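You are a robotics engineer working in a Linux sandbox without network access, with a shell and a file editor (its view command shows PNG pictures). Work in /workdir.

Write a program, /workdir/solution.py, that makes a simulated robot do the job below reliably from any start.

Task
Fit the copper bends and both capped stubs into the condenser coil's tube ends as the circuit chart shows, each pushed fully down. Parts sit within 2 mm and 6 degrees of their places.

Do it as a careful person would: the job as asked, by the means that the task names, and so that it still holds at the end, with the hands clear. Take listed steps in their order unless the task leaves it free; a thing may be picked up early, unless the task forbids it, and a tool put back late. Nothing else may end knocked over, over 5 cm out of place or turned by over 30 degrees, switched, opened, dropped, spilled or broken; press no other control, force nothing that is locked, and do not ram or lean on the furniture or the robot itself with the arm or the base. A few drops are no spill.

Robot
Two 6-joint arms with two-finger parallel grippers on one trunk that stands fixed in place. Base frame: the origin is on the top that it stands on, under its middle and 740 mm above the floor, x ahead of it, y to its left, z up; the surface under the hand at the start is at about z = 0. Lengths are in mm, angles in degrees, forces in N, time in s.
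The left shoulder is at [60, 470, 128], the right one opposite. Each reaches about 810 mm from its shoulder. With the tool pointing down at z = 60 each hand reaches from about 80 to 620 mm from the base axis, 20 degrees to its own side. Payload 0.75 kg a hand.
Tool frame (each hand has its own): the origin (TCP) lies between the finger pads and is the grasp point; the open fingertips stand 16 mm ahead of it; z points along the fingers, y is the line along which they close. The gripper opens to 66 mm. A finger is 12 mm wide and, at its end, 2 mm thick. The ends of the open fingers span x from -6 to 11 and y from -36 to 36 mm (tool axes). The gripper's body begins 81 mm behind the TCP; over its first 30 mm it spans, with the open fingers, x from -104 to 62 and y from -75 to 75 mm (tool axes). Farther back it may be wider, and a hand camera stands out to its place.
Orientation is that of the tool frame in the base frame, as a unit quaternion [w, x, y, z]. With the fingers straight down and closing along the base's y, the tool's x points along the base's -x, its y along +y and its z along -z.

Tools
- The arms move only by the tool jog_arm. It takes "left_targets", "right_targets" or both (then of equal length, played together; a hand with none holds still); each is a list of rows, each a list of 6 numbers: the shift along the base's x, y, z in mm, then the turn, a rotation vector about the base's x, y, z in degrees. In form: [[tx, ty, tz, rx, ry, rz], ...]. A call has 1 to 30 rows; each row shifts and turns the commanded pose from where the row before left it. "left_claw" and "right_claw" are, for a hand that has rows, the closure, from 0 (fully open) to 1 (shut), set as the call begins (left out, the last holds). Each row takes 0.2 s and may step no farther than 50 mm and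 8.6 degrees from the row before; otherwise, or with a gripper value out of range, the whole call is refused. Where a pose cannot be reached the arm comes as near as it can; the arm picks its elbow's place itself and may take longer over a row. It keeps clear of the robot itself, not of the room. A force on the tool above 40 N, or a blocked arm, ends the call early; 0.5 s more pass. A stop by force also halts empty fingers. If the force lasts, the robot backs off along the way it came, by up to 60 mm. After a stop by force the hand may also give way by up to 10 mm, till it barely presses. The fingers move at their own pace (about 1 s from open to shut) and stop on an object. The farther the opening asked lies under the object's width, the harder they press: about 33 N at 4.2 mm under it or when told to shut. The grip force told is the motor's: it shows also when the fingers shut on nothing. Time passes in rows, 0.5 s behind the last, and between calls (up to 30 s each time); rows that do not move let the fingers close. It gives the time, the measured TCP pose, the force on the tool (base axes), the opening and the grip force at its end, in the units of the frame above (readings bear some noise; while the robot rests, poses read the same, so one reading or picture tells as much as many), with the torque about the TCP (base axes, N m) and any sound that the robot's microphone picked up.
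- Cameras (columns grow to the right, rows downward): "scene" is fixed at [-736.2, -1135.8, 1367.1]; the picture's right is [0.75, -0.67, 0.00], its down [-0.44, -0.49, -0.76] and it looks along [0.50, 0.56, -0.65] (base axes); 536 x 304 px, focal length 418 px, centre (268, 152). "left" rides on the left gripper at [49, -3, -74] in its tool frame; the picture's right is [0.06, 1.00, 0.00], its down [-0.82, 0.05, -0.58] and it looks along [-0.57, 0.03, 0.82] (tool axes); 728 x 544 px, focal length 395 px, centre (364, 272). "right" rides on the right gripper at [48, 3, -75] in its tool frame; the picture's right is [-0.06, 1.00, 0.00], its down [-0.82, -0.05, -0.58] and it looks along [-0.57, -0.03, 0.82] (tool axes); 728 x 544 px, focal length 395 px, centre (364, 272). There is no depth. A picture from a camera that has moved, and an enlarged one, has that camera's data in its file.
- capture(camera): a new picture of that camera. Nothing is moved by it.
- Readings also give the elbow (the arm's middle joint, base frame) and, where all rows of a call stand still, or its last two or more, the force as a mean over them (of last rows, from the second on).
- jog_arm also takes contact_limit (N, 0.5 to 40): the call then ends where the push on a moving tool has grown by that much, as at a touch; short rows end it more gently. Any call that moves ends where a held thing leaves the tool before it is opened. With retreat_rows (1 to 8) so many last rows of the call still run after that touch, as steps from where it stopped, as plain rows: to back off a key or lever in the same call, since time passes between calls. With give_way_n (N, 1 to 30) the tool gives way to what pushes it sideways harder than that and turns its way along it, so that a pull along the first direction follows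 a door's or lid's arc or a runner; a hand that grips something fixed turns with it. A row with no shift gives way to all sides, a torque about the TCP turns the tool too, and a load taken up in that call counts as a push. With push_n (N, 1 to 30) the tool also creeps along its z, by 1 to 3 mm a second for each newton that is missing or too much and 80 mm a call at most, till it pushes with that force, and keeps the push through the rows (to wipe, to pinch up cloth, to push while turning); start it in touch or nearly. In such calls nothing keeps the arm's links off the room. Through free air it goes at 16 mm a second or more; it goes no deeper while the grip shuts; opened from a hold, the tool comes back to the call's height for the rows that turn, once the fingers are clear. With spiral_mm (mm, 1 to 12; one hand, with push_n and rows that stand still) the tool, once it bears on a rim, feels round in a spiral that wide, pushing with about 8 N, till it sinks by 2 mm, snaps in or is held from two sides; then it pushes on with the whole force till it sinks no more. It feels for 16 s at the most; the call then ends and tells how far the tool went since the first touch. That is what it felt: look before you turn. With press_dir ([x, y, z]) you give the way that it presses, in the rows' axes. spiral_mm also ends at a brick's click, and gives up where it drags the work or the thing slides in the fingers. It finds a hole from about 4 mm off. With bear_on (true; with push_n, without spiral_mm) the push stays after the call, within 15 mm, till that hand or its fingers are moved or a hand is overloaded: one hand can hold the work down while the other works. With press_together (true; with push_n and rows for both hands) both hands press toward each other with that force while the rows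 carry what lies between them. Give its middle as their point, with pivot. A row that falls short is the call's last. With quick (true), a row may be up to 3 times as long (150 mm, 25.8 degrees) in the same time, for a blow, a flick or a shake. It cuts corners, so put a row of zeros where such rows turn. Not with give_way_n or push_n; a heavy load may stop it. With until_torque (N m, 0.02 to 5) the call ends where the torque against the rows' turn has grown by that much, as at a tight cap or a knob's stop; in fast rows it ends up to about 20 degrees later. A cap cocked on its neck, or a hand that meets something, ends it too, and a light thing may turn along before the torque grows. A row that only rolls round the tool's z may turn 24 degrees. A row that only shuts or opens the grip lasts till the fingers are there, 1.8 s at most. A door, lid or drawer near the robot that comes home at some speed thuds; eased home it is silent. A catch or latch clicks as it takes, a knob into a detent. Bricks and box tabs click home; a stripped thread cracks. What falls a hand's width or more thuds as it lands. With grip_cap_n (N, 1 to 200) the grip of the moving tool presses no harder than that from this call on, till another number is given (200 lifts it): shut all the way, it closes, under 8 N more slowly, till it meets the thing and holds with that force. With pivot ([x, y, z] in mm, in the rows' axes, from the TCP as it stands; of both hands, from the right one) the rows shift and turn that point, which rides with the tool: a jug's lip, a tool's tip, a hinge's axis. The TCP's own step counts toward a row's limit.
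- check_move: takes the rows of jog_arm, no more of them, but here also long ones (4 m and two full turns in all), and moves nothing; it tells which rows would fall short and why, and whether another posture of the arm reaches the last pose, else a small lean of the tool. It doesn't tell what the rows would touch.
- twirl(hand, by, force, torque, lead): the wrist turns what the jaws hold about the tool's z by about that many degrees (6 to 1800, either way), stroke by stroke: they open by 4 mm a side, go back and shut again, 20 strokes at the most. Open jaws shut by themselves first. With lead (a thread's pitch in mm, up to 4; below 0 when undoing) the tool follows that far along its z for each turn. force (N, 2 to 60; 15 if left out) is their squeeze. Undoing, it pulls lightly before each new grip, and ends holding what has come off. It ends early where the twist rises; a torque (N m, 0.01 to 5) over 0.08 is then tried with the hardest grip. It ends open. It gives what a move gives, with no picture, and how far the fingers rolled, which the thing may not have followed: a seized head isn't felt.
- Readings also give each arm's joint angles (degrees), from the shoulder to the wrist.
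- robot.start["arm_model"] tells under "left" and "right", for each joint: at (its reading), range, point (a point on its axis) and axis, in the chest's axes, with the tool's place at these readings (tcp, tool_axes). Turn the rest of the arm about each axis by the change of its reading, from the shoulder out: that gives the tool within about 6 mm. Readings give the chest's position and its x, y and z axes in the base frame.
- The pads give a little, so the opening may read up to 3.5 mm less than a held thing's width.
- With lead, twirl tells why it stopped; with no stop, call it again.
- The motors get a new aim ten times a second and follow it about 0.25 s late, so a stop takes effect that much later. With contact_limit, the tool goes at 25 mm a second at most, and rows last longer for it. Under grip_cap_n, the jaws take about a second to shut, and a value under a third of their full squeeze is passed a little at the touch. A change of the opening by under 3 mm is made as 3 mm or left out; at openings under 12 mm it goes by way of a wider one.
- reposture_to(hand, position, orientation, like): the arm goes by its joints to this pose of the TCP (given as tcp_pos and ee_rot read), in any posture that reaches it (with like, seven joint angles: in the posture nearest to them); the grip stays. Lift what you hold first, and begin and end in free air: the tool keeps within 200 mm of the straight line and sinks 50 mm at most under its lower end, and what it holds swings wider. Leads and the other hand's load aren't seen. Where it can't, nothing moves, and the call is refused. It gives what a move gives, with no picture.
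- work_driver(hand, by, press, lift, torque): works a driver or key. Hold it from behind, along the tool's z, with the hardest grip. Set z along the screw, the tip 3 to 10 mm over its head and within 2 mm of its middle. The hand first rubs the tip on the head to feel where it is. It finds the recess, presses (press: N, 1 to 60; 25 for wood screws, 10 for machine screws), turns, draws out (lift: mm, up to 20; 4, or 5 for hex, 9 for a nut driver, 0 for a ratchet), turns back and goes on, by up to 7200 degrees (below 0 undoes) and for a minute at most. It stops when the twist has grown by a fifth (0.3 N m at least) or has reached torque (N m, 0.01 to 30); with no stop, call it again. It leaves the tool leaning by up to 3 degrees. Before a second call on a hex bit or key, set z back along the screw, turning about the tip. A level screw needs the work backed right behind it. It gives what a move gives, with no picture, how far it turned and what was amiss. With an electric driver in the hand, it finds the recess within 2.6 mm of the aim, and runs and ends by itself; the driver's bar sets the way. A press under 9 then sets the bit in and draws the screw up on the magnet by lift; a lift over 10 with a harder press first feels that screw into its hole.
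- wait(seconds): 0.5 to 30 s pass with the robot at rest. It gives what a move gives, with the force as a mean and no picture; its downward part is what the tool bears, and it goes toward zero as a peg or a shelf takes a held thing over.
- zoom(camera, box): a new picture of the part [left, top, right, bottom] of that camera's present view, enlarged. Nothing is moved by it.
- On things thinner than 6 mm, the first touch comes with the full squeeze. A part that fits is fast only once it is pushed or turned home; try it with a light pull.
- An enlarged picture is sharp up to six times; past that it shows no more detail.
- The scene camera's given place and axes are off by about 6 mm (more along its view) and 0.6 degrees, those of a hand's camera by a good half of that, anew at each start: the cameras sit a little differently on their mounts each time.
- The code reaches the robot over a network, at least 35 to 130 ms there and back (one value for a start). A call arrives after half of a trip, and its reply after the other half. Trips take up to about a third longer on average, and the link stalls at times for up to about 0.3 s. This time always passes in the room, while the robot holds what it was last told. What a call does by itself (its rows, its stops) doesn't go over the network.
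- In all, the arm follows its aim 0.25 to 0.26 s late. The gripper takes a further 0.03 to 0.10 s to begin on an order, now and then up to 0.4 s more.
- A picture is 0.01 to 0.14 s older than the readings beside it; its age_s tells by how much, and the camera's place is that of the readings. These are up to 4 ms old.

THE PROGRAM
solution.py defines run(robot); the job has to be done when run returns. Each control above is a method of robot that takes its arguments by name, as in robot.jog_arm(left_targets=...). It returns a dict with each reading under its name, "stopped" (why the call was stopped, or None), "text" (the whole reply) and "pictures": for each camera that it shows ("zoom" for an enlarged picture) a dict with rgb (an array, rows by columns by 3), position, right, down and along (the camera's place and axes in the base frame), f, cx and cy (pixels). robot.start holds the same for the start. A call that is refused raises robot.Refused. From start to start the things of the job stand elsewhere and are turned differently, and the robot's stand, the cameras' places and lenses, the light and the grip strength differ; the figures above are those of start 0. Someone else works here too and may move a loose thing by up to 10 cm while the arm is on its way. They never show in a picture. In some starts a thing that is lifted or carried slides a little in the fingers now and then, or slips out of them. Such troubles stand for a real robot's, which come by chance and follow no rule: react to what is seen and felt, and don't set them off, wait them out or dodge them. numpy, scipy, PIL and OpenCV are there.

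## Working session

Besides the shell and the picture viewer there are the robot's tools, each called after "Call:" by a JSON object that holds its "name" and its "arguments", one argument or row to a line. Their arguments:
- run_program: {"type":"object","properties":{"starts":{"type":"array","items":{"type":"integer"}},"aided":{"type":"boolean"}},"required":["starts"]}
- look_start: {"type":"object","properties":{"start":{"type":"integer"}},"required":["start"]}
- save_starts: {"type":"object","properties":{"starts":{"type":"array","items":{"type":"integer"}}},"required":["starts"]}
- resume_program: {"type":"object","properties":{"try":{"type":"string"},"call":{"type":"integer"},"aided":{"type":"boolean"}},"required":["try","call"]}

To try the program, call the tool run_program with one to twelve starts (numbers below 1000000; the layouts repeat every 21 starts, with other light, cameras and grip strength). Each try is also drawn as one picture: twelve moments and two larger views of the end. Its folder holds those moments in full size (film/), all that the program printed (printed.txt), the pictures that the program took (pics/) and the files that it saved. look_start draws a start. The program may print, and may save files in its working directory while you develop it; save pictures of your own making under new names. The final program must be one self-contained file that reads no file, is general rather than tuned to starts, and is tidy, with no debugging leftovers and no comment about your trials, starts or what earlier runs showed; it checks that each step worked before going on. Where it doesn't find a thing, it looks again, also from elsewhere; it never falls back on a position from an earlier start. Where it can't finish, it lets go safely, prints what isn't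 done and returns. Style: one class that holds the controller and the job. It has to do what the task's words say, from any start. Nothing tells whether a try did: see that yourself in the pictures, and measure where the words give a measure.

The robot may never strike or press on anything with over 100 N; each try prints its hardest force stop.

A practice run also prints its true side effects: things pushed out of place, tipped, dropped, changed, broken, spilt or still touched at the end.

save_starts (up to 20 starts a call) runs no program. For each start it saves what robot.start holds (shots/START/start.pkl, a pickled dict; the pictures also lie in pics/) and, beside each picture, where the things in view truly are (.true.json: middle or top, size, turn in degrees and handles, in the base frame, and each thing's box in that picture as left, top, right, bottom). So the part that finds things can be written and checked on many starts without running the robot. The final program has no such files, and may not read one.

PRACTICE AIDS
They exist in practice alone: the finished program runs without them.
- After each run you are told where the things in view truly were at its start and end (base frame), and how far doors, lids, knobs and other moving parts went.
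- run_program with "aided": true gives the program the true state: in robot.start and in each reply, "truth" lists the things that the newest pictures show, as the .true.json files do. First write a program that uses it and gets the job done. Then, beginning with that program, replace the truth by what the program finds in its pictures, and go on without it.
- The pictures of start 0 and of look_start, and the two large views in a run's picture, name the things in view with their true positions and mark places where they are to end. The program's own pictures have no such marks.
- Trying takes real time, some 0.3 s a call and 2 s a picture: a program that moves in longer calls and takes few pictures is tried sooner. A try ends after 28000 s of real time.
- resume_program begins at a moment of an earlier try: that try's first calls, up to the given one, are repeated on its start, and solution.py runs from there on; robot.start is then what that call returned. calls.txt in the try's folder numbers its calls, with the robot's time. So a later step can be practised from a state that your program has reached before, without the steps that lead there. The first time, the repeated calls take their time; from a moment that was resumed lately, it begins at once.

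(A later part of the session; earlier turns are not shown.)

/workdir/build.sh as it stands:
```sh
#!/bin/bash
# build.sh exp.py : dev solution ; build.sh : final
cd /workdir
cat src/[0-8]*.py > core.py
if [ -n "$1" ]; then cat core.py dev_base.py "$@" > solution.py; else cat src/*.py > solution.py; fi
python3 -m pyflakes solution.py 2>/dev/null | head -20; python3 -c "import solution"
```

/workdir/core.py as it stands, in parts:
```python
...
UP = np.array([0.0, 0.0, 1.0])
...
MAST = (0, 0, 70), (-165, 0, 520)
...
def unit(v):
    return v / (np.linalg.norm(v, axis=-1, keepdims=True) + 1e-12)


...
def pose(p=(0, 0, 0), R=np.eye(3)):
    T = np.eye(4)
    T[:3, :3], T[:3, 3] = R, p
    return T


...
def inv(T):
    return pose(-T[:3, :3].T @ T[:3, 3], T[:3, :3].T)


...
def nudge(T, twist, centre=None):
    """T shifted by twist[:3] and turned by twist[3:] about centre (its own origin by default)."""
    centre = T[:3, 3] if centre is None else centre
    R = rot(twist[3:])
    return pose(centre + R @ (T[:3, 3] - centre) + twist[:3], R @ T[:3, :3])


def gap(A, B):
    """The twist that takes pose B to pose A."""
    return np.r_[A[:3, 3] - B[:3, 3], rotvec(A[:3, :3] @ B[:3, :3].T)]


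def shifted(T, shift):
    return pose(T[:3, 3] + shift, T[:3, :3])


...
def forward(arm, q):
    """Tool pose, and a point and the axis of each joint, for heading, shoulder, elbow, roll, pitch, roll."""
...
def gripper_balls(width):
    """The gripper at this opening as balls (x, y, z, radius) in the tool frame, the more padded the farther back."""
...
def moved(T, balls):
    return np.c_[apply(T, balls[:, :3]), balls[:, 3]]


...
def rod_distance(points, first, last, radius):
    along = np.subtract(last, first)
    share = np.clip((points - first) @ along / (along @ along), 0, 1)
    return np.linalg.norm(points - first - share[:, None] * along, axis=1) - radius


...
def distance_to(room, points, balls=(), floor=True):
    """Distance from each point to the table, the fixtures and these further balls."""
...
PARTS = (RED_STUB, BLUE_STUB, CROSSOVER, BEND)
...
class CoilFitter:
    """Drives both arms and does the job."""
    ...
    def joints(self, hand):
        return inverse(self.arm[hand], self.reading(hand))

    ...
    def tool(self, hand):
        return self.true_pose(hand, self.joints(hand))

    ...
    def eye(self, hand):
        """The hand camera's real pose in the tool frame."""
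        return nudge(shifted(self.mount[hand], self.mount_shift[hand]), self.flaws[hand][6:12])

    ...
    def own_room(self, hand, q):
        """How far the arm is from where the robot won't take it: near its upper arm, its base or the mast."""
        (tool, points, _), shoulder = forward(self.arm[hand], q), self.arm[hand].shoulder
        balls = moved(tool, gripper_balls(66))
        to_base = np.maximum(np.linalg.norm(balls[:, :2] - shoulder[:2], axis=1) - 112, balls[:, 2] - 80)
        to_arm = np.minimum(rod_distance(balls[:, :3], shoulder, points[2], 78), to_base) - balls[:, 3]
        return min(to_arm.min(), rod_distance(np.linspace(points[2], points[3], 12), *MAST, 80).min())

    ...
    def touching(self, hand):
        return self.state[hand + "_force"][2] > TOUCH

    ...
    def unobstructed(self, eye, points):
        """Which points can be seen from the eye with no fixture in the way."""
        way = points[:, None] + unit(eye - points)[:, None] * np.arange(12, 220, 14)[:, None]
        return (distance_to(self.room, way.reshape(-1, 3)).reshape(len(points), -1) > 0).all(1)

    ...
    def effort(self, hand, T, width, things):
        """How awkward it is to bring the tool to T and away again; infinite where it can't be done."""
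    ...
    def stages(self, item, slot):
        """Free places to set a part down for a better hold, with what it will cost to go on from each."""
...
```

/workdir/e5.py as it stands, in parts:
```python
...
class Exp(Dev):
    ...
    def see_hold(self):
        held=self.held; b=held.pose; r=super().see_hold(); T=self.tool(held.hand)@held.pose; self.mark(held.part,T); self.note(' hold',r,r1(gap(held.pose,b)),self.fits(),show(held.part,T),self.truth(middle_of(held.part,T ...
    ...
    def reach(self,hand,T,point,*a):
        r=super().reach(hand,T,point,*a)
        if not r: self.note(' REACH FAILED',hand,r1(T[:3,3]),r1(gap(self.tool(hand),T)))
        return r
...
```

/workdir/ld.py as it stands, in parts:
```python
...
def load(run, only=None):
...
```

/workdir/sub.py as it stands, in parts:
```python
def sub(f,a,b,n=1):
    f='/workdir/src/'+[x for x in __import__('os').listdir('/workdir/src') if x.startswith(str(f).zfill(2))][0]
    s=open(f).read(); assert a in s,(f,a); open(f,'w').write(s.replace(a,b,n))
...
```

```bash
cd /workdir; cp -r src tmp/src_018; cat sub.py; cat > /tmp/ed.py <<'EOF'
from sub import sub
sub('50', '''    def unobstructed(self, eye, points):
        """Which points can be seen from the eye with no fixture in the way."""
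        way = points[:, None] + unit(eye - points)[:, None] * np.arange(12, 220, 14)[:, None]
        return (distance_to(self.room, way.reshape(-1, 3)).reshape(len(points), -1) > 0).all(1)
''', '''    def unobstructed(self, eye, points, margin=0):
        """Which points can be seen from the eye with no fixture in the way, or within so many degrees of it."""
        steps = np.arange(12, 220, 14)
        way = points[:, None] + unit(eye - points)[:, None] * steps[:, None]
        room = distance_to(self.room, way.reshape(-1, 3)).reshape(len(points), -1)
        return (room > np.radians(margin) * steps).all(1)
''')
sub('50', '''        """Takes a hand to where its camera shows these points and this face well, and brings the list in line."""
''', '''        """Takes a hand to a new place from which these points and this face show well, and brings the list in line."""
''')
sub('50', '''                edge_on = max(0, 0.35 - abs(face @ unit((T @ self.eye(hand))[:3, 3] - points.mean(0))))
                options.append((np.linalg.norm((q - start) * [1, 1, 1, 1, 1, 0.4]) + height / 2 + abs(lean)
                                + 300 * edge_on + self.dice.uniform(0, 25), q, T))
''', '''                eye, way = (T @ self.eye(hand))[:3, 3], np.linalg.norm((q - start) * [1, 1, 1, 1, 1, 0.4])
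                edge_on = max(0, 0.35 - abs(face @ unit(eye - points.mean(0))))
                covered = 1 - self.unobstructed(eye, points, 4).mean()
                options.append((way + 100 * (way < 8) + height / 2 + abs(lean) + 300 * (edge_on + covered)
                                + self.dice.uniform(0, 25), q, T))
''')
sub('40', '''        if way is None:
            return False
        path, last''', '''        if way is None:
            self.barred[hand].append(goal)
            return False
        path, last''')
EOF
PYTHONPATH=. python3 /tmp/ed.py; ./build.sh e5.py; awk 'length>120' src/*.py; cat lg.sh
```

```text
def sub(f,a,b,n=1):
    f='/workdir/src/'+[x for x in __import__('os').listdir('/workdir/src') if x.startswith(str(f).zfill(2))][0]
    s=open(f).read(); assert a in s,(f,a); open(f,'w').write(s.replace(a,b,n))
def cut(f,a,b,new):
    f='/workdir/src/'+[x for x in __import__('os').listdir('/workdir/src') if x.startswith(str(f).zfill(2))][0]
    s=open(f).read(); i=s.index(a); j=s.index(b,i+1) if b else len(s); open(f,'w').write(s[:i]+new+s[j:])
#!/bin/bash
# unusual lines of logs
for r in "$@"; do echo "== $r"; grep -v -E ' hold True| inspect True| pick True| proud -?[01]\.| plan .*direct=True| insert True| home True| chart True| bearings True|push True [^N]*5N[^N]*10N[^N]*$| press 3 |coil False' runs/$r/log.txt | sed -E 's/(survey missing [0-9]+).*/\1/' | cut -c1-${W:-170}; done
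```

Call:
{"name": "run_program", "arguments": {
  "starts": [44,47,48,49,51,57],
  "aided": true
}}

```text
start 44: the program ran to its end; ended at 826 s after 501 calls; force stops 0; side effects: none; picture: runs/019_start44/film.png
truly, at the start (base frame, mm): short copper bend middle [216.0, 280.0, 22.0], turned 158.0 degrees; short copper bend middle [23.0, 292.0, 22.0], turned 147.0 degrees; short copper bend middle [209.0, 13.0, 22.0], turned -37.0 degrees; short copper bend middle [216.0, 201.0, 22.0], turned -116.0 degrees; short copper bend middle [126.0, 202.0, 32.0], turned -156.0 degrees; short copper bend middle [-36.0, -111.0, 22.0], turned -6.0 degrees; short copper bend middle [166.0, -388.0, 22.0], turned -40.0 degrees; short copper bend middle [104.0, -52.0, 32.0], turned -109.0 degrees; tall copper crossover middle [164.0, -258.0, 43.0], turned -90.0 degrees; blue outlet stub middle [116.0, 260.0, 42.0], turned -90.0 degrees; red inlet stub middle [116.0, -260.0, 42.0], turned -90.0 degrees; circuit chart middle [478.0, -455.0, 133.0], turned -106.0 degrees
truly, at the end (base frame, mm): short copper bend middle [297.0, 105.0, 147.0], turned -90.0 degrees; short copper bend middle [280.0, 153.0, 147.0], turned 30.0 degrees; short copper bend middle [280.0, -19.0, 147.0], turned -30.0 degrees; short copper bend middle [280.0, 38.0, 147.0], turned -150.0 degrees; short copper bend middle [264.0, 85.0, 147.0], turned -90.0 degrees; short copper bend middle [264.0, -105.0, 147.0], turned -90.0 degrees; short copper bend middle [280.0, -153.0, 147.0], turned -150.0 degrees; short copper bend middle [296.0, -86.0, 147.0], turned -90.0 degrees; tall copper crossover middle [280.0, -19.0, 158.0], turned -120.0 degrees; blue outlet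 stub middle [263.0, 181.0, 157.0], turned -76.0 degrees; red inlet stub middle [296.0, -181.0, 157.0], turned 30.0 degrees; circuit chart middle [478.0, -455.0, 133.0], turned -106.0 degrees; leaflet middle [473.0, 472.0, 133.0], turned -70.0 degrees

start 47: the program ran to its end; ended at 932 s after 532 calls; force stops 0; side effects: none; picture: runs/019_start47/film.png
truly, at the start (base frame, mm): short copper bend middle [194.0, 277.0, 27.0], turned 15.0 degrees; short copper bend middle [-25.0, 303.0, 22.0], turned 105.0 degrees; short copper bend middle [154.0, 353.0, 27.0], turned -109.0 degrees; short copper bend middle [41.0, -94.0, 22.0], turned 177.0 degrees; short copper bend middle [73.0, 245.0, 27.0], turned 179.0 degrees; short copper bend middle [225.0, 171.0, 22.0], turned 121.0 degrees; short copper bend middle [115.0, 201.0, 32.0], turned 30.0 degrees; short copper bend middle [55.0, -247.0, 22.0], turned -111.0 degrees; tall copper crossover middle [164.0, -208.0, 43.0], turned -90.0 degrees; blue outlet stub middle [116.0, 310.0, 42.0], turned -90.0 degrees; red inlet stub middle [116.0, -210.0, 42.0], turned -90.0 degrees; leaflet middle [478.0, 505.0, 133.0], turned -74.0 degrees; circuit chart middle [478.0, -405.0, 133.0], turned -106.0 degrees
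truly, at the end (base frame, mm): short copper bend middle [264.0, 136.0, 147.0], turned 90.0 degrees; short copper bend middle [296.0, 155.0, 147.0], turned 90.0 degrees; short copper bend middle [280.0, 203.0, 147.0], turned 30.0 degrees; short copper bend middle [264.0, -55.0, 147.0], turned 90.0 degrees; short copper bend middle [280.0, 88.0, 147.0], turned 30.0 degrees; short copper bend middle [296.0, -36.0, 147.0], turned -90.0 degrees; short copper bend middle [280.0, 31.0, 147.0], turned 150.0 degrees; short copper bend middle [280.0, -103.0, 147.0], turned -150.0 degrees; tall copper crossover middle [280.0, 31.0, 158.0], turned -120.0 degrees; blue outlet stub middle [263.0, 231.0, 157.0], turned 150.0 degrees; red inlet stub middle [296.0, -131.0, 157.0], turned 31.0 degrees; circuit chart middle [478.0, -405.0, 133.0], turned -106.0 degrees; leaflet middle [478.0, 505.0, 133.0], turned -74.0 degrees

start 48: the program ran to its end; ended at 979 s after 590 calls; force stops 0; side effects: none; picture: runs/019_start48/film.png
truly, at the start (base frame, mm): short copper bend middle [194.0, 404.0, 22.0], turned -135.0 degrees; short copper bend middle [11.0, 223.0, 22.0], turned 122.0 degrees; short copper bend middle [174.0, 54.0, 6.0], turned -90.0 degrees; short copper bend middle [209.0, 57.0, 22.0], turned -95.0 degrees; short copper bend middle [92.0, -160.0, 27.0], turned -34.0 degrees; short copper bend middle [133.0, -338.0, 22.0], turned -32.0 degrees; short copper bend middle [226.0, -281.0, 22.0], turned -69.0 degrees; short copper bend middle [131.0, -88.0, 32.0], turned -105.0 degrees; tall copper crossover middle [164.0, -208.0, 43.0], turned -90.0 degrees; blue outlet stub middle [116.0, 310.0, 42.0], turned -90.0 degrees;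 red inlet stub middle [116.0, -210.0, 42.0], turned -90.0 degrees; circuit chart middle [478.0, -405.0, 133.0], turned -106.0 degrees
truly, at the end (base frame, mm): short copper bend middle [280.0, 203.0, 147.0], turned -150.0 degrees; short copper bend middle [296.0, 155.0, 147.0], turned -90.0 degrees; short copper bend middle [280.0, 88.0, 147.0], turned -150.0 degrees; short copper bend middle [264.0, 136.0, 147.0], turned 90.0 degrees; short copper bend middle [297.0, -36.0, 147.0], turned -90.0 degrees; short copper bend middle [280.0, -102.0, 147.0], turned 30.0 degrees; short copper bend middle [264.0, -55.0, 147.0], turned 90.0 degrees; short copper bend middle [280.0, 31.0, 147.0], turned -30.0 degrees; tall copper crossover middle [280.0, 31.0, 158.0], turned -120.0 degrees; blue outlet stub middle [263.0, 231.0, 157.0], turned 151.0 degrees; red inlet stub middle [296.0, -131.0, 157.0], turned 76.0 degrees; circuit chart middle [478.0, -405.0, 133.0], turned -106.0 degrees; leaflet middle [472.0, 511.0, 133.0], turned -71.0 degrees

start 49: the program ran to its end; ended at 1022 s after 610 calls; force stops 0; side effects: none; picture: runs/019_start49/film.png
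truly, at the start (base frame, mm): short copper bend middle [81.0, 275.0, 22.0], turned -163.0 degrees; short copper bend middle [215.0, -31.0, 22.0], turned -161.0 degrees; short copper bend middle [29.0, -96.0, 22.0], turned -96.0 degrees; short copper bend middle [21.0, 168.0, 22.0], turned 46.0 degrees; short copper bend middle [146.0, 118.0, 32.0], turned 72.0 degrees; short copper bend middle [211.0, -82.0, 6.0], turned 132.0 degrees; short copper bend middle [210.0, 64.0, 22.0], turned -153.0 degrees; short copper bend middle [90.0, -4.0, 22.0], turned -78.0 degrees; tall copper crossover middle [164.0, -308.0, 43.0], turned -90.0 degrees; blue outlet stub middle [116.0, 210.0, 42.0], turned -90.0 degrees; red inlet stub middle [116.0, -310.0, 42.0], turned -90.0 degrees; leaflet middle [485.0, 443.0, 133.0], turned -74.0 degrees; circuit chart middle [469.0, -506.0, 133.0], turned -108.0 degrees
truly, at the end (base frame, mm): short copper bend middle [280.0, 103.0, 147.0], turned 30.0 degrees; short copper bend middle [296.0, -136.0, 147.0], turned -90.0 degrees; short copper bend middle [263.0, -155.0, 147.0], turned -90.0 degrees; short copper bend middle [297.0, 55.0, 147.0], turned 90.0 degrees; short copper bend middle [263.0, 36.0, 147.0], turned 90.0 degrees; short copper bend middle [280.0, -203.0, 147.0], turned 30.0 degrees; short copper bend middle [280.0, -12.0, 147.0], turned -150.0 degrees; short copper bend middle [280.0, -69.0, 147.0], turned 150.0 degrees; tall copper crossover middle [280.0, -69.0, 158.0], turned -120.0 degrees; blue outlet stub middle [263.0, 131.0, 157.0], turned 60.0 degrees; red inlet stub middle [296.0, -231.0, 157.0], turned 30.0 degrees; circuit chart middle [469.0, -506.0, 133.0], turned -108.0 degrees; leaflet middle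 [485.0, 443.0, 133.0], turned -74.0 degrees

start 51: the program ran to its end; ended at 878 s after 507 calls; force stops 0; side effects: none; picture: runs/019_start51/film.png
truly, at the start (base frame, mm): short copper bend middle [217.0, 176.0, 22.0], turned -41.0 degrees; short copper bend middle [231.0, 320.0, 22.0], turned 76.0 degrees; short copper bend middle [127.0, 181.0, 32.0], turned 154.0 degrees; short copper bend middle [131.0, 363.0, 22.0], turned 16.0 degrees; short copper bend middle [14.0, -256.0, 22.0], turned 14.0 degrees; short copper bend middle [212.0, 11.0, 22.0], turned -133.0 degrees; short copper bend middle [261.0, -372.0, 22.0], turned 41.0 degrees; short copper bend middle [-7.0, 97.0, 22.0], turned 108.0 degrees; tall copper crossover middle [164.0, -258.0, 43.0], turned -90.0 degrees; blue outlet stub middle [116.0, 260.0, 42.0], turned -90.0 degrees; red inlet stub middle [116.0, -260.0, 42.0], turned -90.0 degrees; leaflet middle [472.0, 460.0, 133.0], turned -72.0 degrees; circuit chart middle [478.0, -455.0, 133.0], turned -106.0 degrees
truly, at the end (base frame, mm): short copper bend middle [280.0, 38.0, 147.0], turned 30.0 degrees; short copper bend middle [297.0, 105.0, 147.0], turned -90.0 degrees; short copper bend middle [263.0, 86.0, 147.0], turned 90.0 degrees; short copper bend middle [280.0, 153.0, 147.0], turned 30.0 degrees; short copper bend middle [263.0, -105.0, 147.0], turned 90.0 degrees; short copper bend middle [297.0, -86.0, 147.0], turned -90.0 degrees; short copper bend middle [280.0, -153.0, 147.0], turned 30.0 degrees; short copper bend middle [280.0, -19.0, 147.0], turned 150.0 degrees; tall copper crossover middle [280.0, -19.0, 158.0], turned -120.0 degrees; blue outlet stub middle [264.0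, 181.0, 157.0], turned 62.0 degrees; red inlet stub middle [296.0, -181.0, 157.0], turned 0.0 degrees; leaflet middle [472.0, 460.0, 133.0], turned -72.0 degrees; circuit chart middle [478.0, -455.0, 133.0], turned -106.0 degrees

start 57: the program ran to its end; ended at 819 s after 506 calls; force stops 0; side effects: none; picture: runs/019_start57/film.png
truly, at the start (base frame, mm): short copper bend middle [35.0, -161.0, 22.0], turned 67.0 degrees; short copper bend middle [132.0, 143.0, 32.0], turned 87.0 degrees; short copper bend middle [219.0, -7.0, 22.0], turned -44.0 degrees; short copper bend middle [211.0, 56.0, 22.0], turned 142.0 degrees; short copper bend middle [116.0, -104.0, 32.0], turned -90.0 degrees; short copper bend middle [220.0, -125.0, 22.0], turned -143.0 degrees; tall copper crossover middle [164.0, -208.0, 43.0], turned -90.0 degrees; blue outlet stub middle [116.0, 310.0, 42.0], turned -90.0 degrees; red inlet stub middle [116.0, -210.0, 42.0], turned -90.0 degrees; circuit chart middle [473.0, -437.0, 133.0], turned -110.0 degrees
truly, at the end (base frame, mm): short copper bend middle [280.0, -102.0, 147.0], turned 30.0 degrees; short copper bend middle [280.0, 203.0, 147.0], turned 30.0 degrees; short copper bend middle [264.0, 136.0, 147.0], turned -90.0 degrees; short copper bend middle [280.0, 31.0, 147.0], turned -30.0 degrees; short copper bend middle [280.0, 88.0, 147.0], turned -150.0 degrees; short copper bend middle [297.0, -36.0, 147.0], turned -90.0 degrees; short copper bend middle [296.0, 155.0, 147.0], turned -90.0 degrees; short copper bend middle [264.0, -55.0, 147.0], turned -90.0 degrees; tall copper crossover middle [280.0, 31.0, 158.0], turned -120.0 degrees; blue outlet stub middle [263.0, 231.0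, 157.0], turned 59.0 degrees; red inlet stub middle [296.0, -131.0, 157.0], turned 29.0 degrees; circuit chart middle [473.0, -437.0, 133.0], turned -110.0 degrees; leaflet middle [480.0, 516.0, 133.0], turned -73.0 degrees
```

```bash
cd /workdir; W=150 ./lg.sh 019_start44 019_start47 019_start48 019_start49 019_start51 019_start57
```

```text
== 019_start44
45 104s survey missing 0
162 283s plan (13, 4) 10.2 left g3.7 w13 direct=False 2s
180 314s put_down short[244.4, 330.3, 21.7]y60t1
333 552s plan (18, 9) 8.9 right g2.5 w51 direct=False 2s
350 583s put_down short[197.2, -372.7, 21.6]y-180t0
501 826s END []
== 019_start47
58 137s survey missing 0
62 141s plan (10, 1) 8.9 left g2.5 w51 direct=False 2s
78 167s put_down short[233.7, 401.8, 21.5]y60t0
214 393s  LINEUP FAILED left [-2.2, 1.9, -1.2, 0.1, 0.3, 0.3]
263 469s  push True [-0.2, 2.5, 16.0] 5N[-0.4, -1.3, 9.4]F8 6N[0.9, -0.6, -0.2]F14 10N[0.8, -0.8, -0.2]F13
282 498s plan (16, 17) 10.6 left g3.7 w13 direct=False 3s
301 544s put_down short[32.5, 181.8, 21.7]y0t1
515 903s  push True [-2.7, -0.1, 12.9] 5N[-2.3, -0.2, 11.2]F13 6N[0.2, 0.1, 0.0]F7 10N[0.5, 0.4, -0.0]F17
532 932s END []
== 019_start48
47 100s survey missing 0
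51 107s plan (10, 1) 9.0 left g2.5 w51 direct=False 4s
67 134s put_down short[226.6, 402.4, 21.6]y-119t0
143 244s plan (2, 3) 8.9 left g2.5 w51 direct=False 3s
163 280s put_down short[28.7, 179.5, 21.6]y30t0
207 354s plan (13, 4) 25.7 left g4.0 w13 direct=False 3s
226 383s put_down short[28.7, 180.4, 6.5]y30t90
230 387s plan (13, 4) 9.0 right g2.5 w51 direct=False 5s
255 438s put_down short[6.2, 204.0, 21.6]y-150t0
419 702s plan (18, 9) 8.9 right g2.5 w51 direct=False 3s
436 734s put_down short[166.2, -346.5, 21.5]y89t0
590 979s END []
== 019_start49
41 91s survey missing 0
182 326s  hold False [0.0, 0.0, 0.0, 0.0, 0.0, 0.0] v182 n36 [(32, 0.38)] best[(43, 0.5)] short[285.0, -8.7, 193.7]y30t1 TRUE[278.0, -6.0, 195.0]y-144
182 326s insert False (13, 4)
183 326s  hold False [0.0, 0.0, 0.0, 0.0, 0.0, 0.0] v183 n36 [(37, 0.42)] best[(47, 0.52)] short[285.0, -8.7, 193.7]y30t1 TRUE[278.0, -6.0, 195.0]y-14
186 335s  OUT OF REACH ["right hand out of reach, approached as far as the arm can: row 3 (row 3: the arm would meet the robot's body; short by 6.0 mm
186 335s  REACH FAILED right [31.1, 140.1, 44.4] [1.0, 2.5, 21.2, -1.1, 8.2, 3.8]
187 336s  OUT OF REACH ["right hand out of reach, approached as far as the arm can: row 2 (row 2: the arm would meet the robot's body; short by 0.0 mm
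190 340s put_down short[30.8, 148.8, 41.2]y94t8
195 353s  REMOVED short[30.8, 148.8, 41.2]y94t8 
195 353s  ADDED short[51.7, 109.5, 6.3]y-24t90 0.7 TRUE[47.0, 111.0, 6.0]y157t91
195 353s inspect False short[30.8, 148.8, 41.2]y94t8 v195 n0 [] best[] 
199 357s plan (13, 4) 23.3 left g2.5 w51 direct=False 3s
203 372s pick False short[50.7, 108.1, 6.2]y-23t91 v203 n1 [None] best[] w 63.0 False
206 375s  REMOVED short[50.7, 108.1, 6.2]y-23t91 
206 375s inspect False short[50.7, 108.1, 6.2]y-23t91 v206 n0 [] best[] 
209 385s  ADDED short[4.9, 186.5, 6.4]y-24t90 0.55 TRUE[2.0, 188.0, 6.0]y156t91
209 385s survey missing 0
213 392s plan (13, 4) 23.1 left g2.5 w51 direct=False 4s
232 424s put_down short[10.2, 209.1, 6.5]y30t90
236 426s plan (13, 4) 9.5 left g2.5 w51 direct=False 4s
254 461s put_down short[31.2, 145.8, 21.9]y90t1
413 707s plan (18, 9) 24.8 right g4.0 w13 direct=False 3s
436 743s put_down short[30.0, -178.6, 6.8]y60t91
440 747s plan (18, 9) 13.3 right g2.5 w51 direct=False 4s
461 785s put_down short[9.0, -181.5, 21.7]y60t1
610 1022s END []
== 019_start51
54 127s survey missing 0
59 140s plan (10, 1) 8.9 left g2.5 w51 direct=False 2s
75 174s put_down short[158.9, 352.9, 21.6]y90t0
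178 345s  push True [-0.2, 1.2, 13.1] 5N[2.0, -1.1, 10.1]F15 6N[0.9, -0.2, 0.6]F16 10N[0.9, -0.2, 0.6]F12
507 878s END []
== 019_start57
39 92s survey missing 0
43 99s plan (10, 1) 8.9 left g2.5 w51 direct=False 3s
45 108s  TRAVEL FAILED left [221.3, 424.1, 53.4] [-2.3, -36.1, 116.9, 52.5, -36.3, 117.0]
45 108s pick False short[190.4, 428.2, 22.0]y83t0 v43 n3 [(159, 0.98)] best[(159, 0.98)] w 62.9 False
49 114s plan (10, 1) 10.8 left g2.5 w51 direct=False 3s
65 143s put_down short[229.1, 444.7, 21.6]y30t0
360 587s  LINEUP FAILED right [-1.0, -2.8, -2.9, -0.5, -0.1, 0.2]
481 781s  LINEUP FAILED right [-2.1, -1.6, -1.2, -0.2, 0.4, -0.1]
506 819s END []
```

View /workdir/runs/019_start49/film.png

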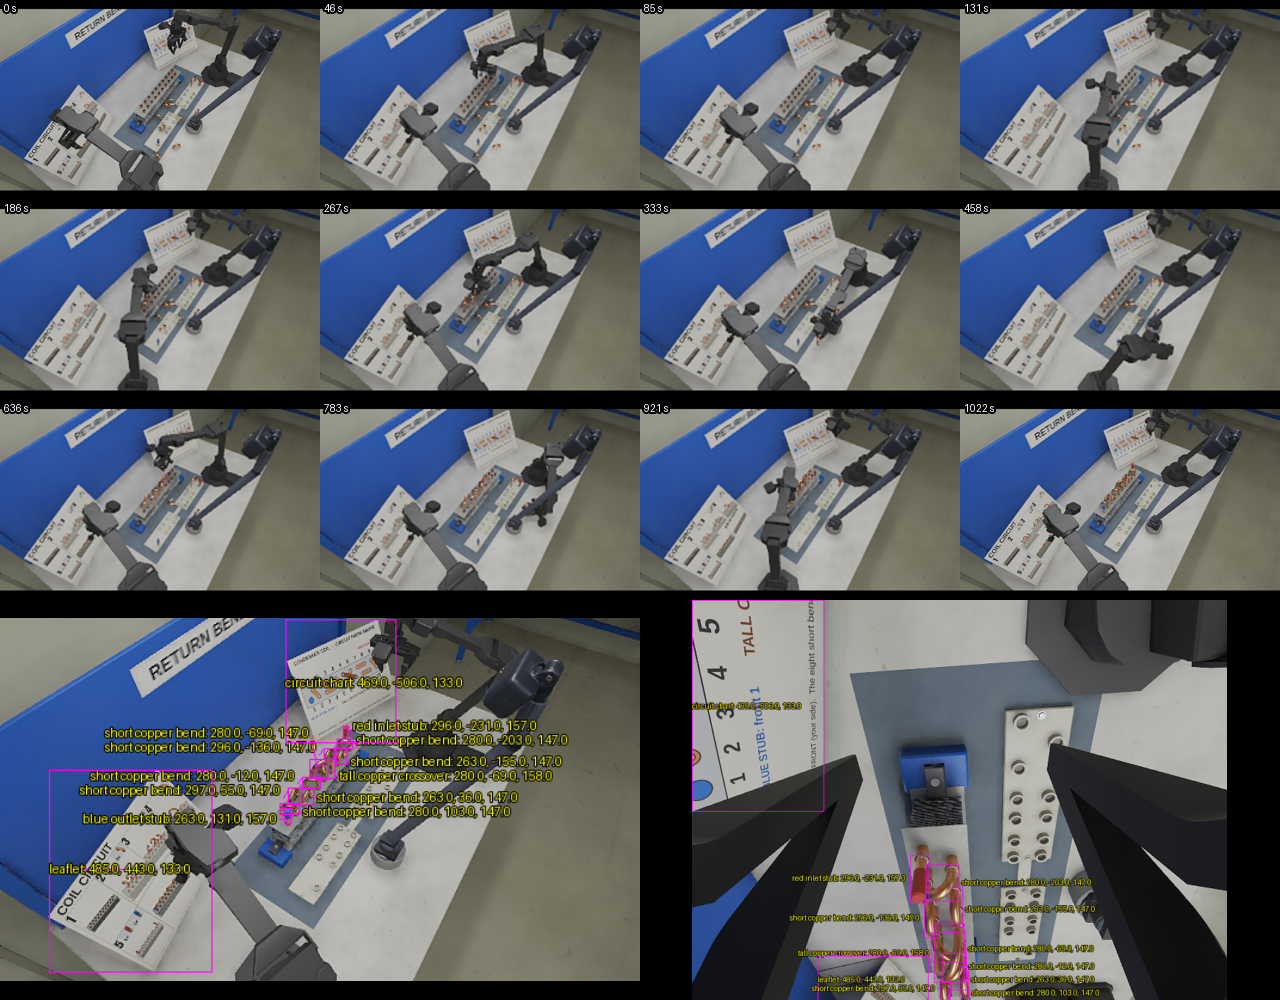

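```bash
cd /workdir; grep -n -E '^(1[6-9][0-9]) ' runs/019_start49/log.txt | cut -c1-330; cat ov.py | head -40; python3 ov.py 019_start49 178 182 183
```

```text
30:163 290s  home True 8N[-0.3, 0.4, 0.9]F11 20N[-0.1, 0.4, 0.9]F26
31:167 297s inspect True short[214.7, 61.4, 21.5]y27t2 v167 n3 [(128, 0.91)] best[(128, 0.91)] TRUE[210.0, 64.0, 22.0]y-153t0
32:167 297s plan (13, 4) 0.9 right g0.6 w13 direct=True 1s
33:179 322s pick True short[217.0, 63.4, 22.4]y27t2 v171 n1 [(110, 0.92)] best[(110, 0.92)] w 10.2 [0.5, 0.0, -0.9, -0.0, 0.1, 0.1]
34:182 326s  hold False [0.0, 0.0, 0.0, 0.0, 0.0, 0.0] v182 n36 [(32, 0.38)] best[(43, 0.5)] short[285.0, -8.7, 193.7]y30t1 TRUE[278.0, -6.0, 195.0]y-144t15
35:182 326s insert False (13, 4)
36:183 326s  hold False [0.0, 0.0, 0.0, 0.0, 0.0, 0.0] v183 n36 [(37, 0.42)] best[(47, 0.52)] short[285.0, -8.7, 193.7]y30t1 TRUE[278.0, -6.0, 195.0]y-144t15
37:185 333s  hold True [0.6, 8.2, -3.5, -14.2, 2.0, 1.2] v185 n5 [(84, 0.98)] best[(84, 0.98)] short[27.3, 145.5, 62.8]y96t14 TRUE[23.0, 146.0, 62.0]y-84t14
38:186 335s  OUT OF REACH ["right hand out of reach, approached as far as the arm can: row 3 (row 3: the arm would meet the robot's body; short by 6.0 mm and 3.0 degrees)"]
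39:186 335s  REACH FAILED right [31.1, 140.1, 44.4] [1.0, 2.5, 21.2, -1.1, 8.2, 3.8]
40:187 336s  OUT OF REACH ["right hand out of reach, approached as far as the arm can: row 2 (row 2: the arm would meet the robot's body; short by 0.0 mm and 0.0 degrees)"]
41:187 336s  press 3 from [27.2, 148.9, 28.4] to [27.8, 148.3, 26.0] F [0.1, 0.0, 2.3] w 10.2
42:190 340s put_down short[30.8, 148.8, 41.2]y94t8
43:195 353s  REMOVED short[30.8, 148.8, 41.2]y94t8 
44:195 353s  ADDED short[51.7, 109.5, 6.3]y-24t90 0.7 TRUE[47.0, 111.0, 6.0]y157t91
45:195 353s inspect False short[30.8, 148.8, 41.2]y94t8 v195 n0 [] best[] 
46:199 357s inspect True short[50.7, 108.1, 6.2]y-23t91 v199 n7 [(197, 1.0)] best[(197, 1.0)] TRUE[47.0, 111.0, 6.0]y157t91
47:199 357s plan (13, 4) 23.3 left g2.5 w51 direct=False 3s
from ld import *
import sys
def overlay(v):
    im=v.rgb[...,::-1].copy()
    for name,T in getattr(v,'parts',[])[-1:]:
        if T is None: continue
        part=[p for p in PARTS if p.name==name][0]
        P=apply(T,part_outline(apply(inv(T),v.camera[:3,3]),part)[0]); h=by_fingers(v,P)
        im=draw(v,P[~h],(0,255,0),im,r=1.2); im=draw(v,P[h],(255,0,0),im,r=1.2)
    cv2.putText(im,f'{v.n} {v.hand}',(5,22),0,.8,(0,255,255),2); return im
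if __name__=='__main__':
    run=sys.argv[1]; ns=list(map(int,sys.argv[2:])); vs,_=load(run,[]); idx=[k for k,v in enumerate(vs) if v.n in ns]; vs,me=load(run,idx)
    mont([overlay(vs[k]) for k in idx],'tmp/o.png',min(len(idx),3 if len(idx)>4 else 2),0.7 if len(idx)>4 else 1 if len(idx)<3 else .85)
    print([v.n for v in vs])
[3, 5, 7, 9, 12, 14, 15, 18, 20, 22, 25, 27, 29, 31, 34, 37, 41, 44, 45, 49, 59, 60, 69, 73, 86, 87, 90, 98, 99, 106, 110, 123, 124, 128, 139, 140, 148, 152, 166, 167, 171, 181, 182, 183, 185, 195, 198, 199, 203, 206, 209, 212, 213, 216, 223, 225, 235, 236, 239, 245, 247, 257, 258, 263, 273, 274, 281, 285, 298, 299, 302, 311, 312, 321, 325, 338, 339, 342, 348, 349, 357, 361, 374, 375, 378, 386, 387, 395, 399, 412, 413, 416, 426, 428, 439, 440, 443, 453, 455, 464, 465, 468, 476, 477, 483, 487, 500, 501, 504, 511, 512, 520, 524, 538, 539, 542, 548, 549, 557, 561, 574, 575, 578, 585, 586, 594, 598]
```

```bash
cd /workdir; python3 ov.py 019_start49 171 182 183 185 >/dev/null
```

```text
(no output)
```

View /workdir/tmp/o.png

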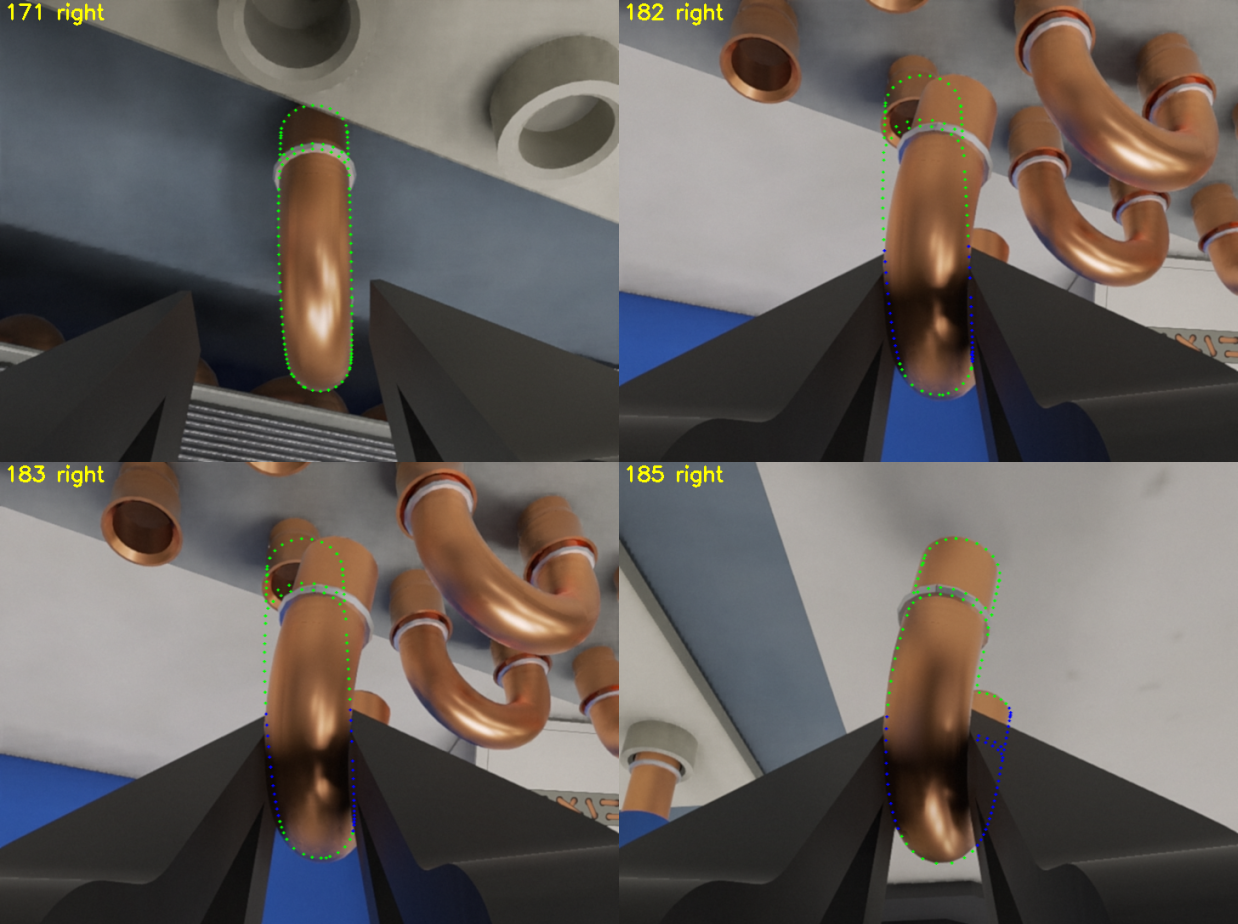

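```bash
cd /workdir; cat cl.py; python3 cl.py 019_start49 169 190 | cut -c1-220
```

```text
from ld import *
import sys
run=sys.argv[1]; a,b=map(int,sys.argv[2:4]); vs,me=load(run,[])
for k in range(a,min(b+1,len(me.calls)+1)):
    name,kw,r=me.calls[k-1]
    if name!='jog_arm': print(k,name,kw); continue
    h='left' if 'left_targets' in kw else 'right'; rows=np.array(kw[h+'_targets'])
    print(k,h,len(rows),rows.sum(0).round(1),{x:y for x,y in kw.items() if 'targets' not in x},'->',r[h+'_tcp_pos'],r[h+'_joint angles'],'F',r[h+'_force'],'w',r[h+'_width'],r['stopped'] or '', r['text'].split('chest axes')[-1].split('\n',1)[-1][:150].replace('\n',' '))
169 left 16 [ 33.2 319.7 117.2  -1.1   3.3   1.3] {} -> [250.8, 425.4, 307.7] [15.3, -28.1, 0.0, 101.4, -2.2, 107.5, -80.1] F [5.3, -2.6, 4.9] w 66.0  : [[1.0, 0.0, 0.0], [0.0, 1.0, 0.0], [0.0, 0.0, 1.0]]
170 right 30 [ -57.2  476.5 -249.4   25.   -32.1  -54.1] {} -> [190.5, 45.6, 66.2] [85.7, 31.3, 0.0, 81.1, -32.3, 59.2, 72.0] F [0.5, 2.4, 4.2] w 26.0  : [[1.0, 0.0, 0.0], [0.0, 1.0, 0.0], [0.0, 0.0, 1.0]]
171 zoom {'camera': 'right', 'box': [190, 36, 552, 306]}
172 right 4 [ 10.9  11.6 -14.2   1.9   0.5   0.7] {} -> [201.3, 54.0, 47.7] [84.2, 33.7, 0.0, 80.6, -32.0, 55.4, 71.4] F [-1.8, -10.7, 0.9] w 26.0  : [[1.0, 0.0, 0.0], [0.0, 1.0, 0.0], [0.0, 0.0, 1.0]]
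173 right 3 [-0.7 -1.4  7.1  0.7 -0.3 -0.1] {} -> [202.1, 54.2, 47.2] [84.1, 33.7, 0.0, 80.7, -32.3, 55.1, 72.0] F [1.1, 11.0, -1.9] w 26.0  : [[1.0, 0.0, 0.0], [0.0, 1.0, 0.0], [0.0, 0.0, 1.0]]
174 right 3 [-1.7  0.6  9.8  0.7  0.1  0.2] {} -> [200.9, 54.9, 53.4] [84.3, 33.1, 0.0, 80.7, -32.4, 55.3, 72.0] F [0.2, 14.4, -2.4] w 26.0  : [[1.0, 0.0, 0.0], [0.0, 1.0, 0.0], [0.0, 0.0, 1.0]]
175 right 4 [ 10.1   6.5 -16.9   0.3  -0.2  -0.2] {} -> [208.1, 60.1, 46.9] [83.5, 34.4, 0.0, 79.9, -32.8, 54.0, 72.0] F [-1.3, -11.1, 2.1] w 26.0  : [[1.0, 0.0, 0.0], [0.0, 1.0, 0.0], [0.0, 0.0, 1.0]]
176 right 3 [ 0.3 -3.1 -7.3 -0.7  0.1  0. ] {} -> [208.4, 60.8, 44.2] [83.5, 34.4, 0.0, 80.5, -33.3, 52.8, 72.8] F [0.7, 2.0, 2.9] w 26.0  : [[1.0, 0.0, 0.0], [0.0, 1.0, 0.0], [0.0, 0.0, 1.0]]
177 right 2 [ 0.5  0.6  0.1 -0.5  0.1  0.1] {} -> [208.9, 58.4, 40.6] [83.4, 34.7, 0.0, 80.5, -32.8, 53.3, 72.0] F [-1.9, -10.7, 0.3] w 26.0  : [[1.0, 0.0, 0.0], [0.0, 1.0, 0.0], [0.0, 0.0, 1.0]]
178 right 1 [0. 0. 0. 0. 0. 0.] {'right_claw': 1.0} -> [209.6, 58.6, 40.9] [83.4, 34.7, 0.0, 80.4, -33.1, 53.3, 72.0] F [-0.6, -7.6, 1.6] w 10.2  : [[1.0, 0.0, 0.0], [0.0, 1.0, 0.0], [0.0, 0.0, 1.0]]
179 right 5 [ 0.2  0.5 49.4  0.9 -0.1 -0.1] {} -> [209.7, 58.9, 73.1] [83.2, 32.8, 0.0, 77.0, -30.4, 58.6, 67.8] F [-1.0, 1.2, -6.4] w 10.2  : [[1.0, 0.0, 0.0], [0.0, 1.0, 0.0], [0.0, 0.0, 1.0]]
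180 right 16 [ 69.2 -76.8 120.8  -1.2   2.3   2.1] {} -> [279.9, -14.8, 211.6] [71.8, 14.7, 0.0, 78.3, -21.2, 67.4, 46.4] F [0.2, 1.7, 3.4] w 10.2  : [[1.0, 0.0, 0.0], [0.0, 1.0, 0.0], [0.0, 0.0, 1.0]]
181 capture {'camera': 'right'}
182 zoom {'camera': 'right', 'box': [141, 33, 566, 350]}
183 zoom {'camera': 'right', 'box': [141, 33, 566, 350]}
184 right 18 [-249.6  154.9 -131.7   -1.7    0.8   61.3] {} -> [30.3, 136.7, 74.9] [93.8, 38.0, 0.0, 65.9, -4.0, 51.0, 3.9] F [1.4, -13.4, 0.2] w 10.2  : [[1.0, 0.0, 0.0], [0.0, 1.0, 0.0], [0.0, 0.0, 1.0]]
185 zoom {'camera': 'right', 'box': [141, 33, 566, 350]}
186 right 6 [  0.6   2.  -35.4   3.4 -13.9  -5.2] {} -> [31.6, 140.7, 62.8] [95.9, 39.0, 0.0, 67.5, -13.3, 47.8, 11.4] F [-0.4, 2.6, 2.5] w 10.2  : [[1.0, 0.0, 0.0], [0.0, 1.0, 0.0], [0.0, 0.0, 1.0]]
187 right 8 [0. 0. 0. 0. 0. 0.] {'push_n': 3, 'press_dir': [0, 0, -1]} -> [32.1, 140.1, 60.4] [95.9, 39.0, 0.0, 68.0, -13.6, 47.4, 11.8] F [0.1, 0.0, 2.3] w 10.2  : [[1.0, 0.0, 0.0], [0.0, 1.0, 0.0], [0.0, 0.0, 1.0]]
188 right 2 [-0.6  1.7  9.3  0.7  0.2  0.1] {} -> [31.4, 139.6, 60.1] [95.9, 39.0, 0.0, 67.9, -13.4, 47.7, 11.8] F [1.9, -9.9, -3.0] w 10.2  : [[1.0, 0.0, 0.0], [0.0, 1.0, 0.0], [0.0, 0.0, 1.0]]
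189 right 1 [0. 0. 0. 0. 0. 0.] {'right_claw': 0.6060606060606061} -> [31.4, 140.6, 61.3] [95.9, 39.0, 0.0, 67.6, -13.3, 47.7, 11.5] F [1.4, -10.2, -0.7] w 26.2  : [[1.0, 0.0, 0.0], [0.0, 1.0, 0.0], [0.0, 0.0, 1.0]]
190 right 5 [ -4.2 -21.8  30.7  -0.7   0.1  -0.3] {} -> [27.5, 121.7, 83.8] [96.6, 34.5, 0.0, 71.0, -13.4, 50.2, 12.3] F [-1.0, 16.1, -2.6] w 26.2  : [[1.0, 0.0, 0.0], [0.0, 1.0, 0.0], [0.0, 0.0, 1.0]]
```

```bash
cd /workdir; cat ld.py; cat > /tmp/ed.py <<'EOF'
from sub import sub, cut
sub('70', '''        for drop, swing in itertools.product((0, 4, 8, -4), (0, 6, -6, 13, -13, 21, -21, 32, -32)):
            guess = nudge(tool @ held.pose, np.r_[-drop * UP, swing * tool[:3, 1]], pinch)
''', '''        for drop, swing, roll in SLIPS:
            guess = nudge(tool @ held.pose, np.r_[-drop * UP, tool[:3, :3] @ [roll, swing, 0]], pinch)
''')
sub('00', '''CHART_FRAME =''', '''SLIPS = [*itertools.product((0, 4, 8, -4), (0, 6, -6, 13, -13, 21, -21, 32, -32), [0]),
         *itertools.product((0, 4), (0, 10, -10), (12, -12))]
CHART_FRAME =''')
sub('70', '''                self.see_hold()
                self.reach(hand, shifted(goal, 7 * UP) @ inv(held.pose), held.pose[:3, 3], 2)
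                break
''', '''                self.see_hold()
                T = shifted(goal, 7 * UP) @ inv(held.pose)
                if (self.effort(hand, T, held.grasp.opening, stages.things) < np.inf
                        and self.reach(hand, T, held.pose[:3, 3], 2) or self.touching(hand)):
                    break
''')
EOF
PYTHONPATH=. python3 /tmp/ed.py; ./build.sh e5.py; grep -h "robot's body" runs/*/log.txt | cut -c1-60 | wc -l; grep -l "robot's body" runs/*/log.txt
```

```text
import pickle, glob, os, cv2, numpy as np
from core import *
from mont import mont
np.set_printoptions(precision=2, suppress=True, linewidth=200)
def load(run, only=None):
    d=pickle.load(open(f'runs/{run}/dev.pkl','rb'))
    fs=sorted(f for f in glob.glob(f'runs/{run}/pics/*.png') if not os.path.basename(f).startswith('000'))
    fs.sort(key=lambda f:int(os.path.basename(f).split('_')[0]))
    fs=fs[-len(d['views']):] if len(fs)>len(d['views']) else fs
    vs=[]
    for k,(v,f) in enumerate(zip(d['views'],fs)):
        v=Record(**v); v.file=f; v.id=int(os.path.basename(f).split('_')[0])
        if (only is None or k in only) and not hasattr(v,'scene'):
            v.rgb=cv2.imread(f)[...,::-1].copy(); v.colours=colours(v.rgb)
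            v.size=np.array(v.rgb.shape[1::-1]); v.free=beside_fingers(v)
        vs.append(v)
    return vs, Record(**d['me'])
def draw(v, pts, col=(0,255,0), im=None, k=1, r=1):
    im=cv2.resize(v.rgb[...,::-1],None,fx=k,fy=k,interpolation=cv2.INTER_CUBIC) if im is None else im
    for p in (project(v,pts) if pts.shape[1]==3 else pts):
        p=(p+.5)*k-.5
        if abs(p).max()<1e4: cv2.circle(im,(int(p[0]*16),int(p[1]*16)),int(r*16),col,-1,cv2.LINE_AA,4)
    return im
def rect(v,T,ext,k=10):
    """picture warped onto the xz-plane of T"""
    x,z=np.meshgrid(np.arange(ext[0],ext[1],1/k),np.arange(ext[3],ext[2],-1/k))
    p=project(v,apply(T,np.stack([x,0*x,z],-1))).astype(np.float32)
    im=cv2.remap(v.rgb[...,::-1].copy(),p[...,0],p[...,1],cv2.INTER_CUBIC)
    for a in range(int(np.ceil(ext[0]/10))*10,ext[1],10): cv2.line(im,(int((a-ext[0])*k),0),(int((a-ext[0])*k),im.shape[0]),(0,255,255),1)
    for a in range(int(np.ceil(ext[2]/10))*10,ext[3],10): cv2.line(im,(0,int((ext[3]-a)*k)),(im.shape[1],int((ext[3]-a)*k)),(0,255,255),1)
    return im
10
runs/015_start42/log.txt
runs/015_start50/log.txt
runs/016_start5/log.txt
runs/016_start6/log.txt
runs/019_start49/log.txt
```

```bash
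cd /workdir; cat > t35.py <<'EOF'
from ld import *
import glob
def me_of(run):
    vs,m=load(run,[]); me=CoilFitter.__new__(CoilFitter); me.__dict__.update(vars(m)); return me
for f in sorted(glob.glob('runs/01[1-9]*/dev.pkl')):
    run=f.split('/')[1]
    try: me=me_of(run)
    except Exception as e: continue
    best=[]
    for k,(name,kw,r) in enumerate(me.calls):
        if name!='jog_arm': continue
        h='left' if 'left_targets' in kw else 'right'; me.state=r; q=me.joints(h); tool,P,_=forward(me.arm[h],q)
        fore=rod_distance(np.linspace(P[2],P[3],12),*MAST,0).min(); hand=rod_distance(np.linspace(P[3],tool[:3,3],12),*MAST,0)
        b=moved(tool,gripper_balls(66)); g=(rod_distance(b[:,:3],*MAST,0)-b[:,3]).min(); g2=(rod_distance(b[:,:3],(0,0,0),MAST[0],0)-b[:,3]).min()
        row=(run,k+1,h,r[h+'_tcp_pos'],round(fore),round(hand.min()),hand.argmin(),round(g),round(g2),round(me.own_room(h,q)))
        if "robot's body" in r['text']: print('REF',*row)
        else: best.append(row)
    best.sort(key=lambda r:r[5]); 
    if best and best[0][5]<95: print('   ok',*best[0])
EOF
python3 t35.py
```

```text
   ok 012_start24 485 right [7.0, 90.8, 72.0] 85 81 6 20 62 5
   ok 014_start29 153 left [5.0, 37.1, 230.3] 183 70 11 46 143 103
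   ok 014_start39 226 left [6.3, 119.2, 79.3] 89 89 0 46 58 9
REF 015_start42 252 right [157.7, 39.9, 97.1] 74 82 0 40 74 -6
REF 015_start42 258 right [166.9, 66.2, 62.9] 79 98 0 56 82 -1
   ok 015_start42 327 right [3.8, -22.9, 259.8] 165 73 11 43 178 85
REF 015_start50 306 left [54.5, 86.7, 20.6] 206 111 10 47 46 126
REF 015_start50 309 left [50.5, 87.7, 24.1] 204 108 10 44 43 124
REF 015_start50 322 left [55.5, 85.4, 21.8] 207 110 10 47 46 127
   ok 015_start50 284 right [60.5, 70.6, 18.9] 110 92 8 40 47 30
REF 016_start5 176 right [30.1, 115.7, 69.2] 76 107 0 44 77 -4
   ok 016_start5 518 left [6.8, 33.9, 246.3] 189 75 11 51 159 109
REF 016_start6 144 right [31.4, 119.0, 72.8] 76 110 0 48 82 -4
REF 016_start6 153 right [30.8, 118.6, 75.0] 77 112 0 49 85 -3
   ok 017_start5 140 left [38.0, 24.1, 230.4] 184 94 11 50 145 104
   ok 017_start9 37 left [-4.1, 47.7, 262.3] 178 79 11 60 180 98
   ok 018_start34 41 left [23.5, 25.7, 223.9] 195 79 11 59 139 115
   ok 019_start44 294 right [32.7, -62.5, 164.1] 174 89 11 41 84 94
REF 019_start49 186 right [31.6, 140.7, 62.8] 74 82 0 39 59 -6
REF 019_start49 187 right [32.1, 140.1, 60.4] 73 81 0 38 57 -7
   ok 019_start49 190 right [27.5, 121.7, 83.8] 73 76 0 33 63 -7
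   ok 019_start51 37 left [-7.7, 49.2, 266.1] 176 78 11 61 183 96
```

```bash
cd /workdir; cat > t36.py <<'EOF'
from ld import *
import time,sys
run=sys.argv[1]
vs,m=load(run,[])
for n in map(int,sys.argv[2:]):
    k=[v.n for v in vs].index(n); v=load(run,[k])[0][k]
    me=CoilFitter.__new__(CoilFitter); me.__dict__.update(vars(m)); me.state=v.state
    name,T=v.parts[-1]; part=[p for p in PARTS if p.name==name][0]
    tool=v.camera@inv(v.eye); me.tool=lambda h:tool; me.look_at=lambda *a:v
    me.held=Record(hand=v.hand,part=part,pose=inv(tool)@T); b=me.held.pose; t=time.time()
    print(n,me.see_hold(),gap(me.held.pose,b),time.time()-t)
EOF
python3 t36.py 019_start49 182 183 185
```

```text
182 True [  0.9    8.05  -3.27 -14.17   2.12   0.96] 1.0733139514923096
183 True [  1.1    7.91  -3.14 -14.08   2.18   0.96] 1.0657353401184082
185 True [ 0.22 -0.32  0.17 -0.06 -0.15 -0.18] 0.13241815567016602
```

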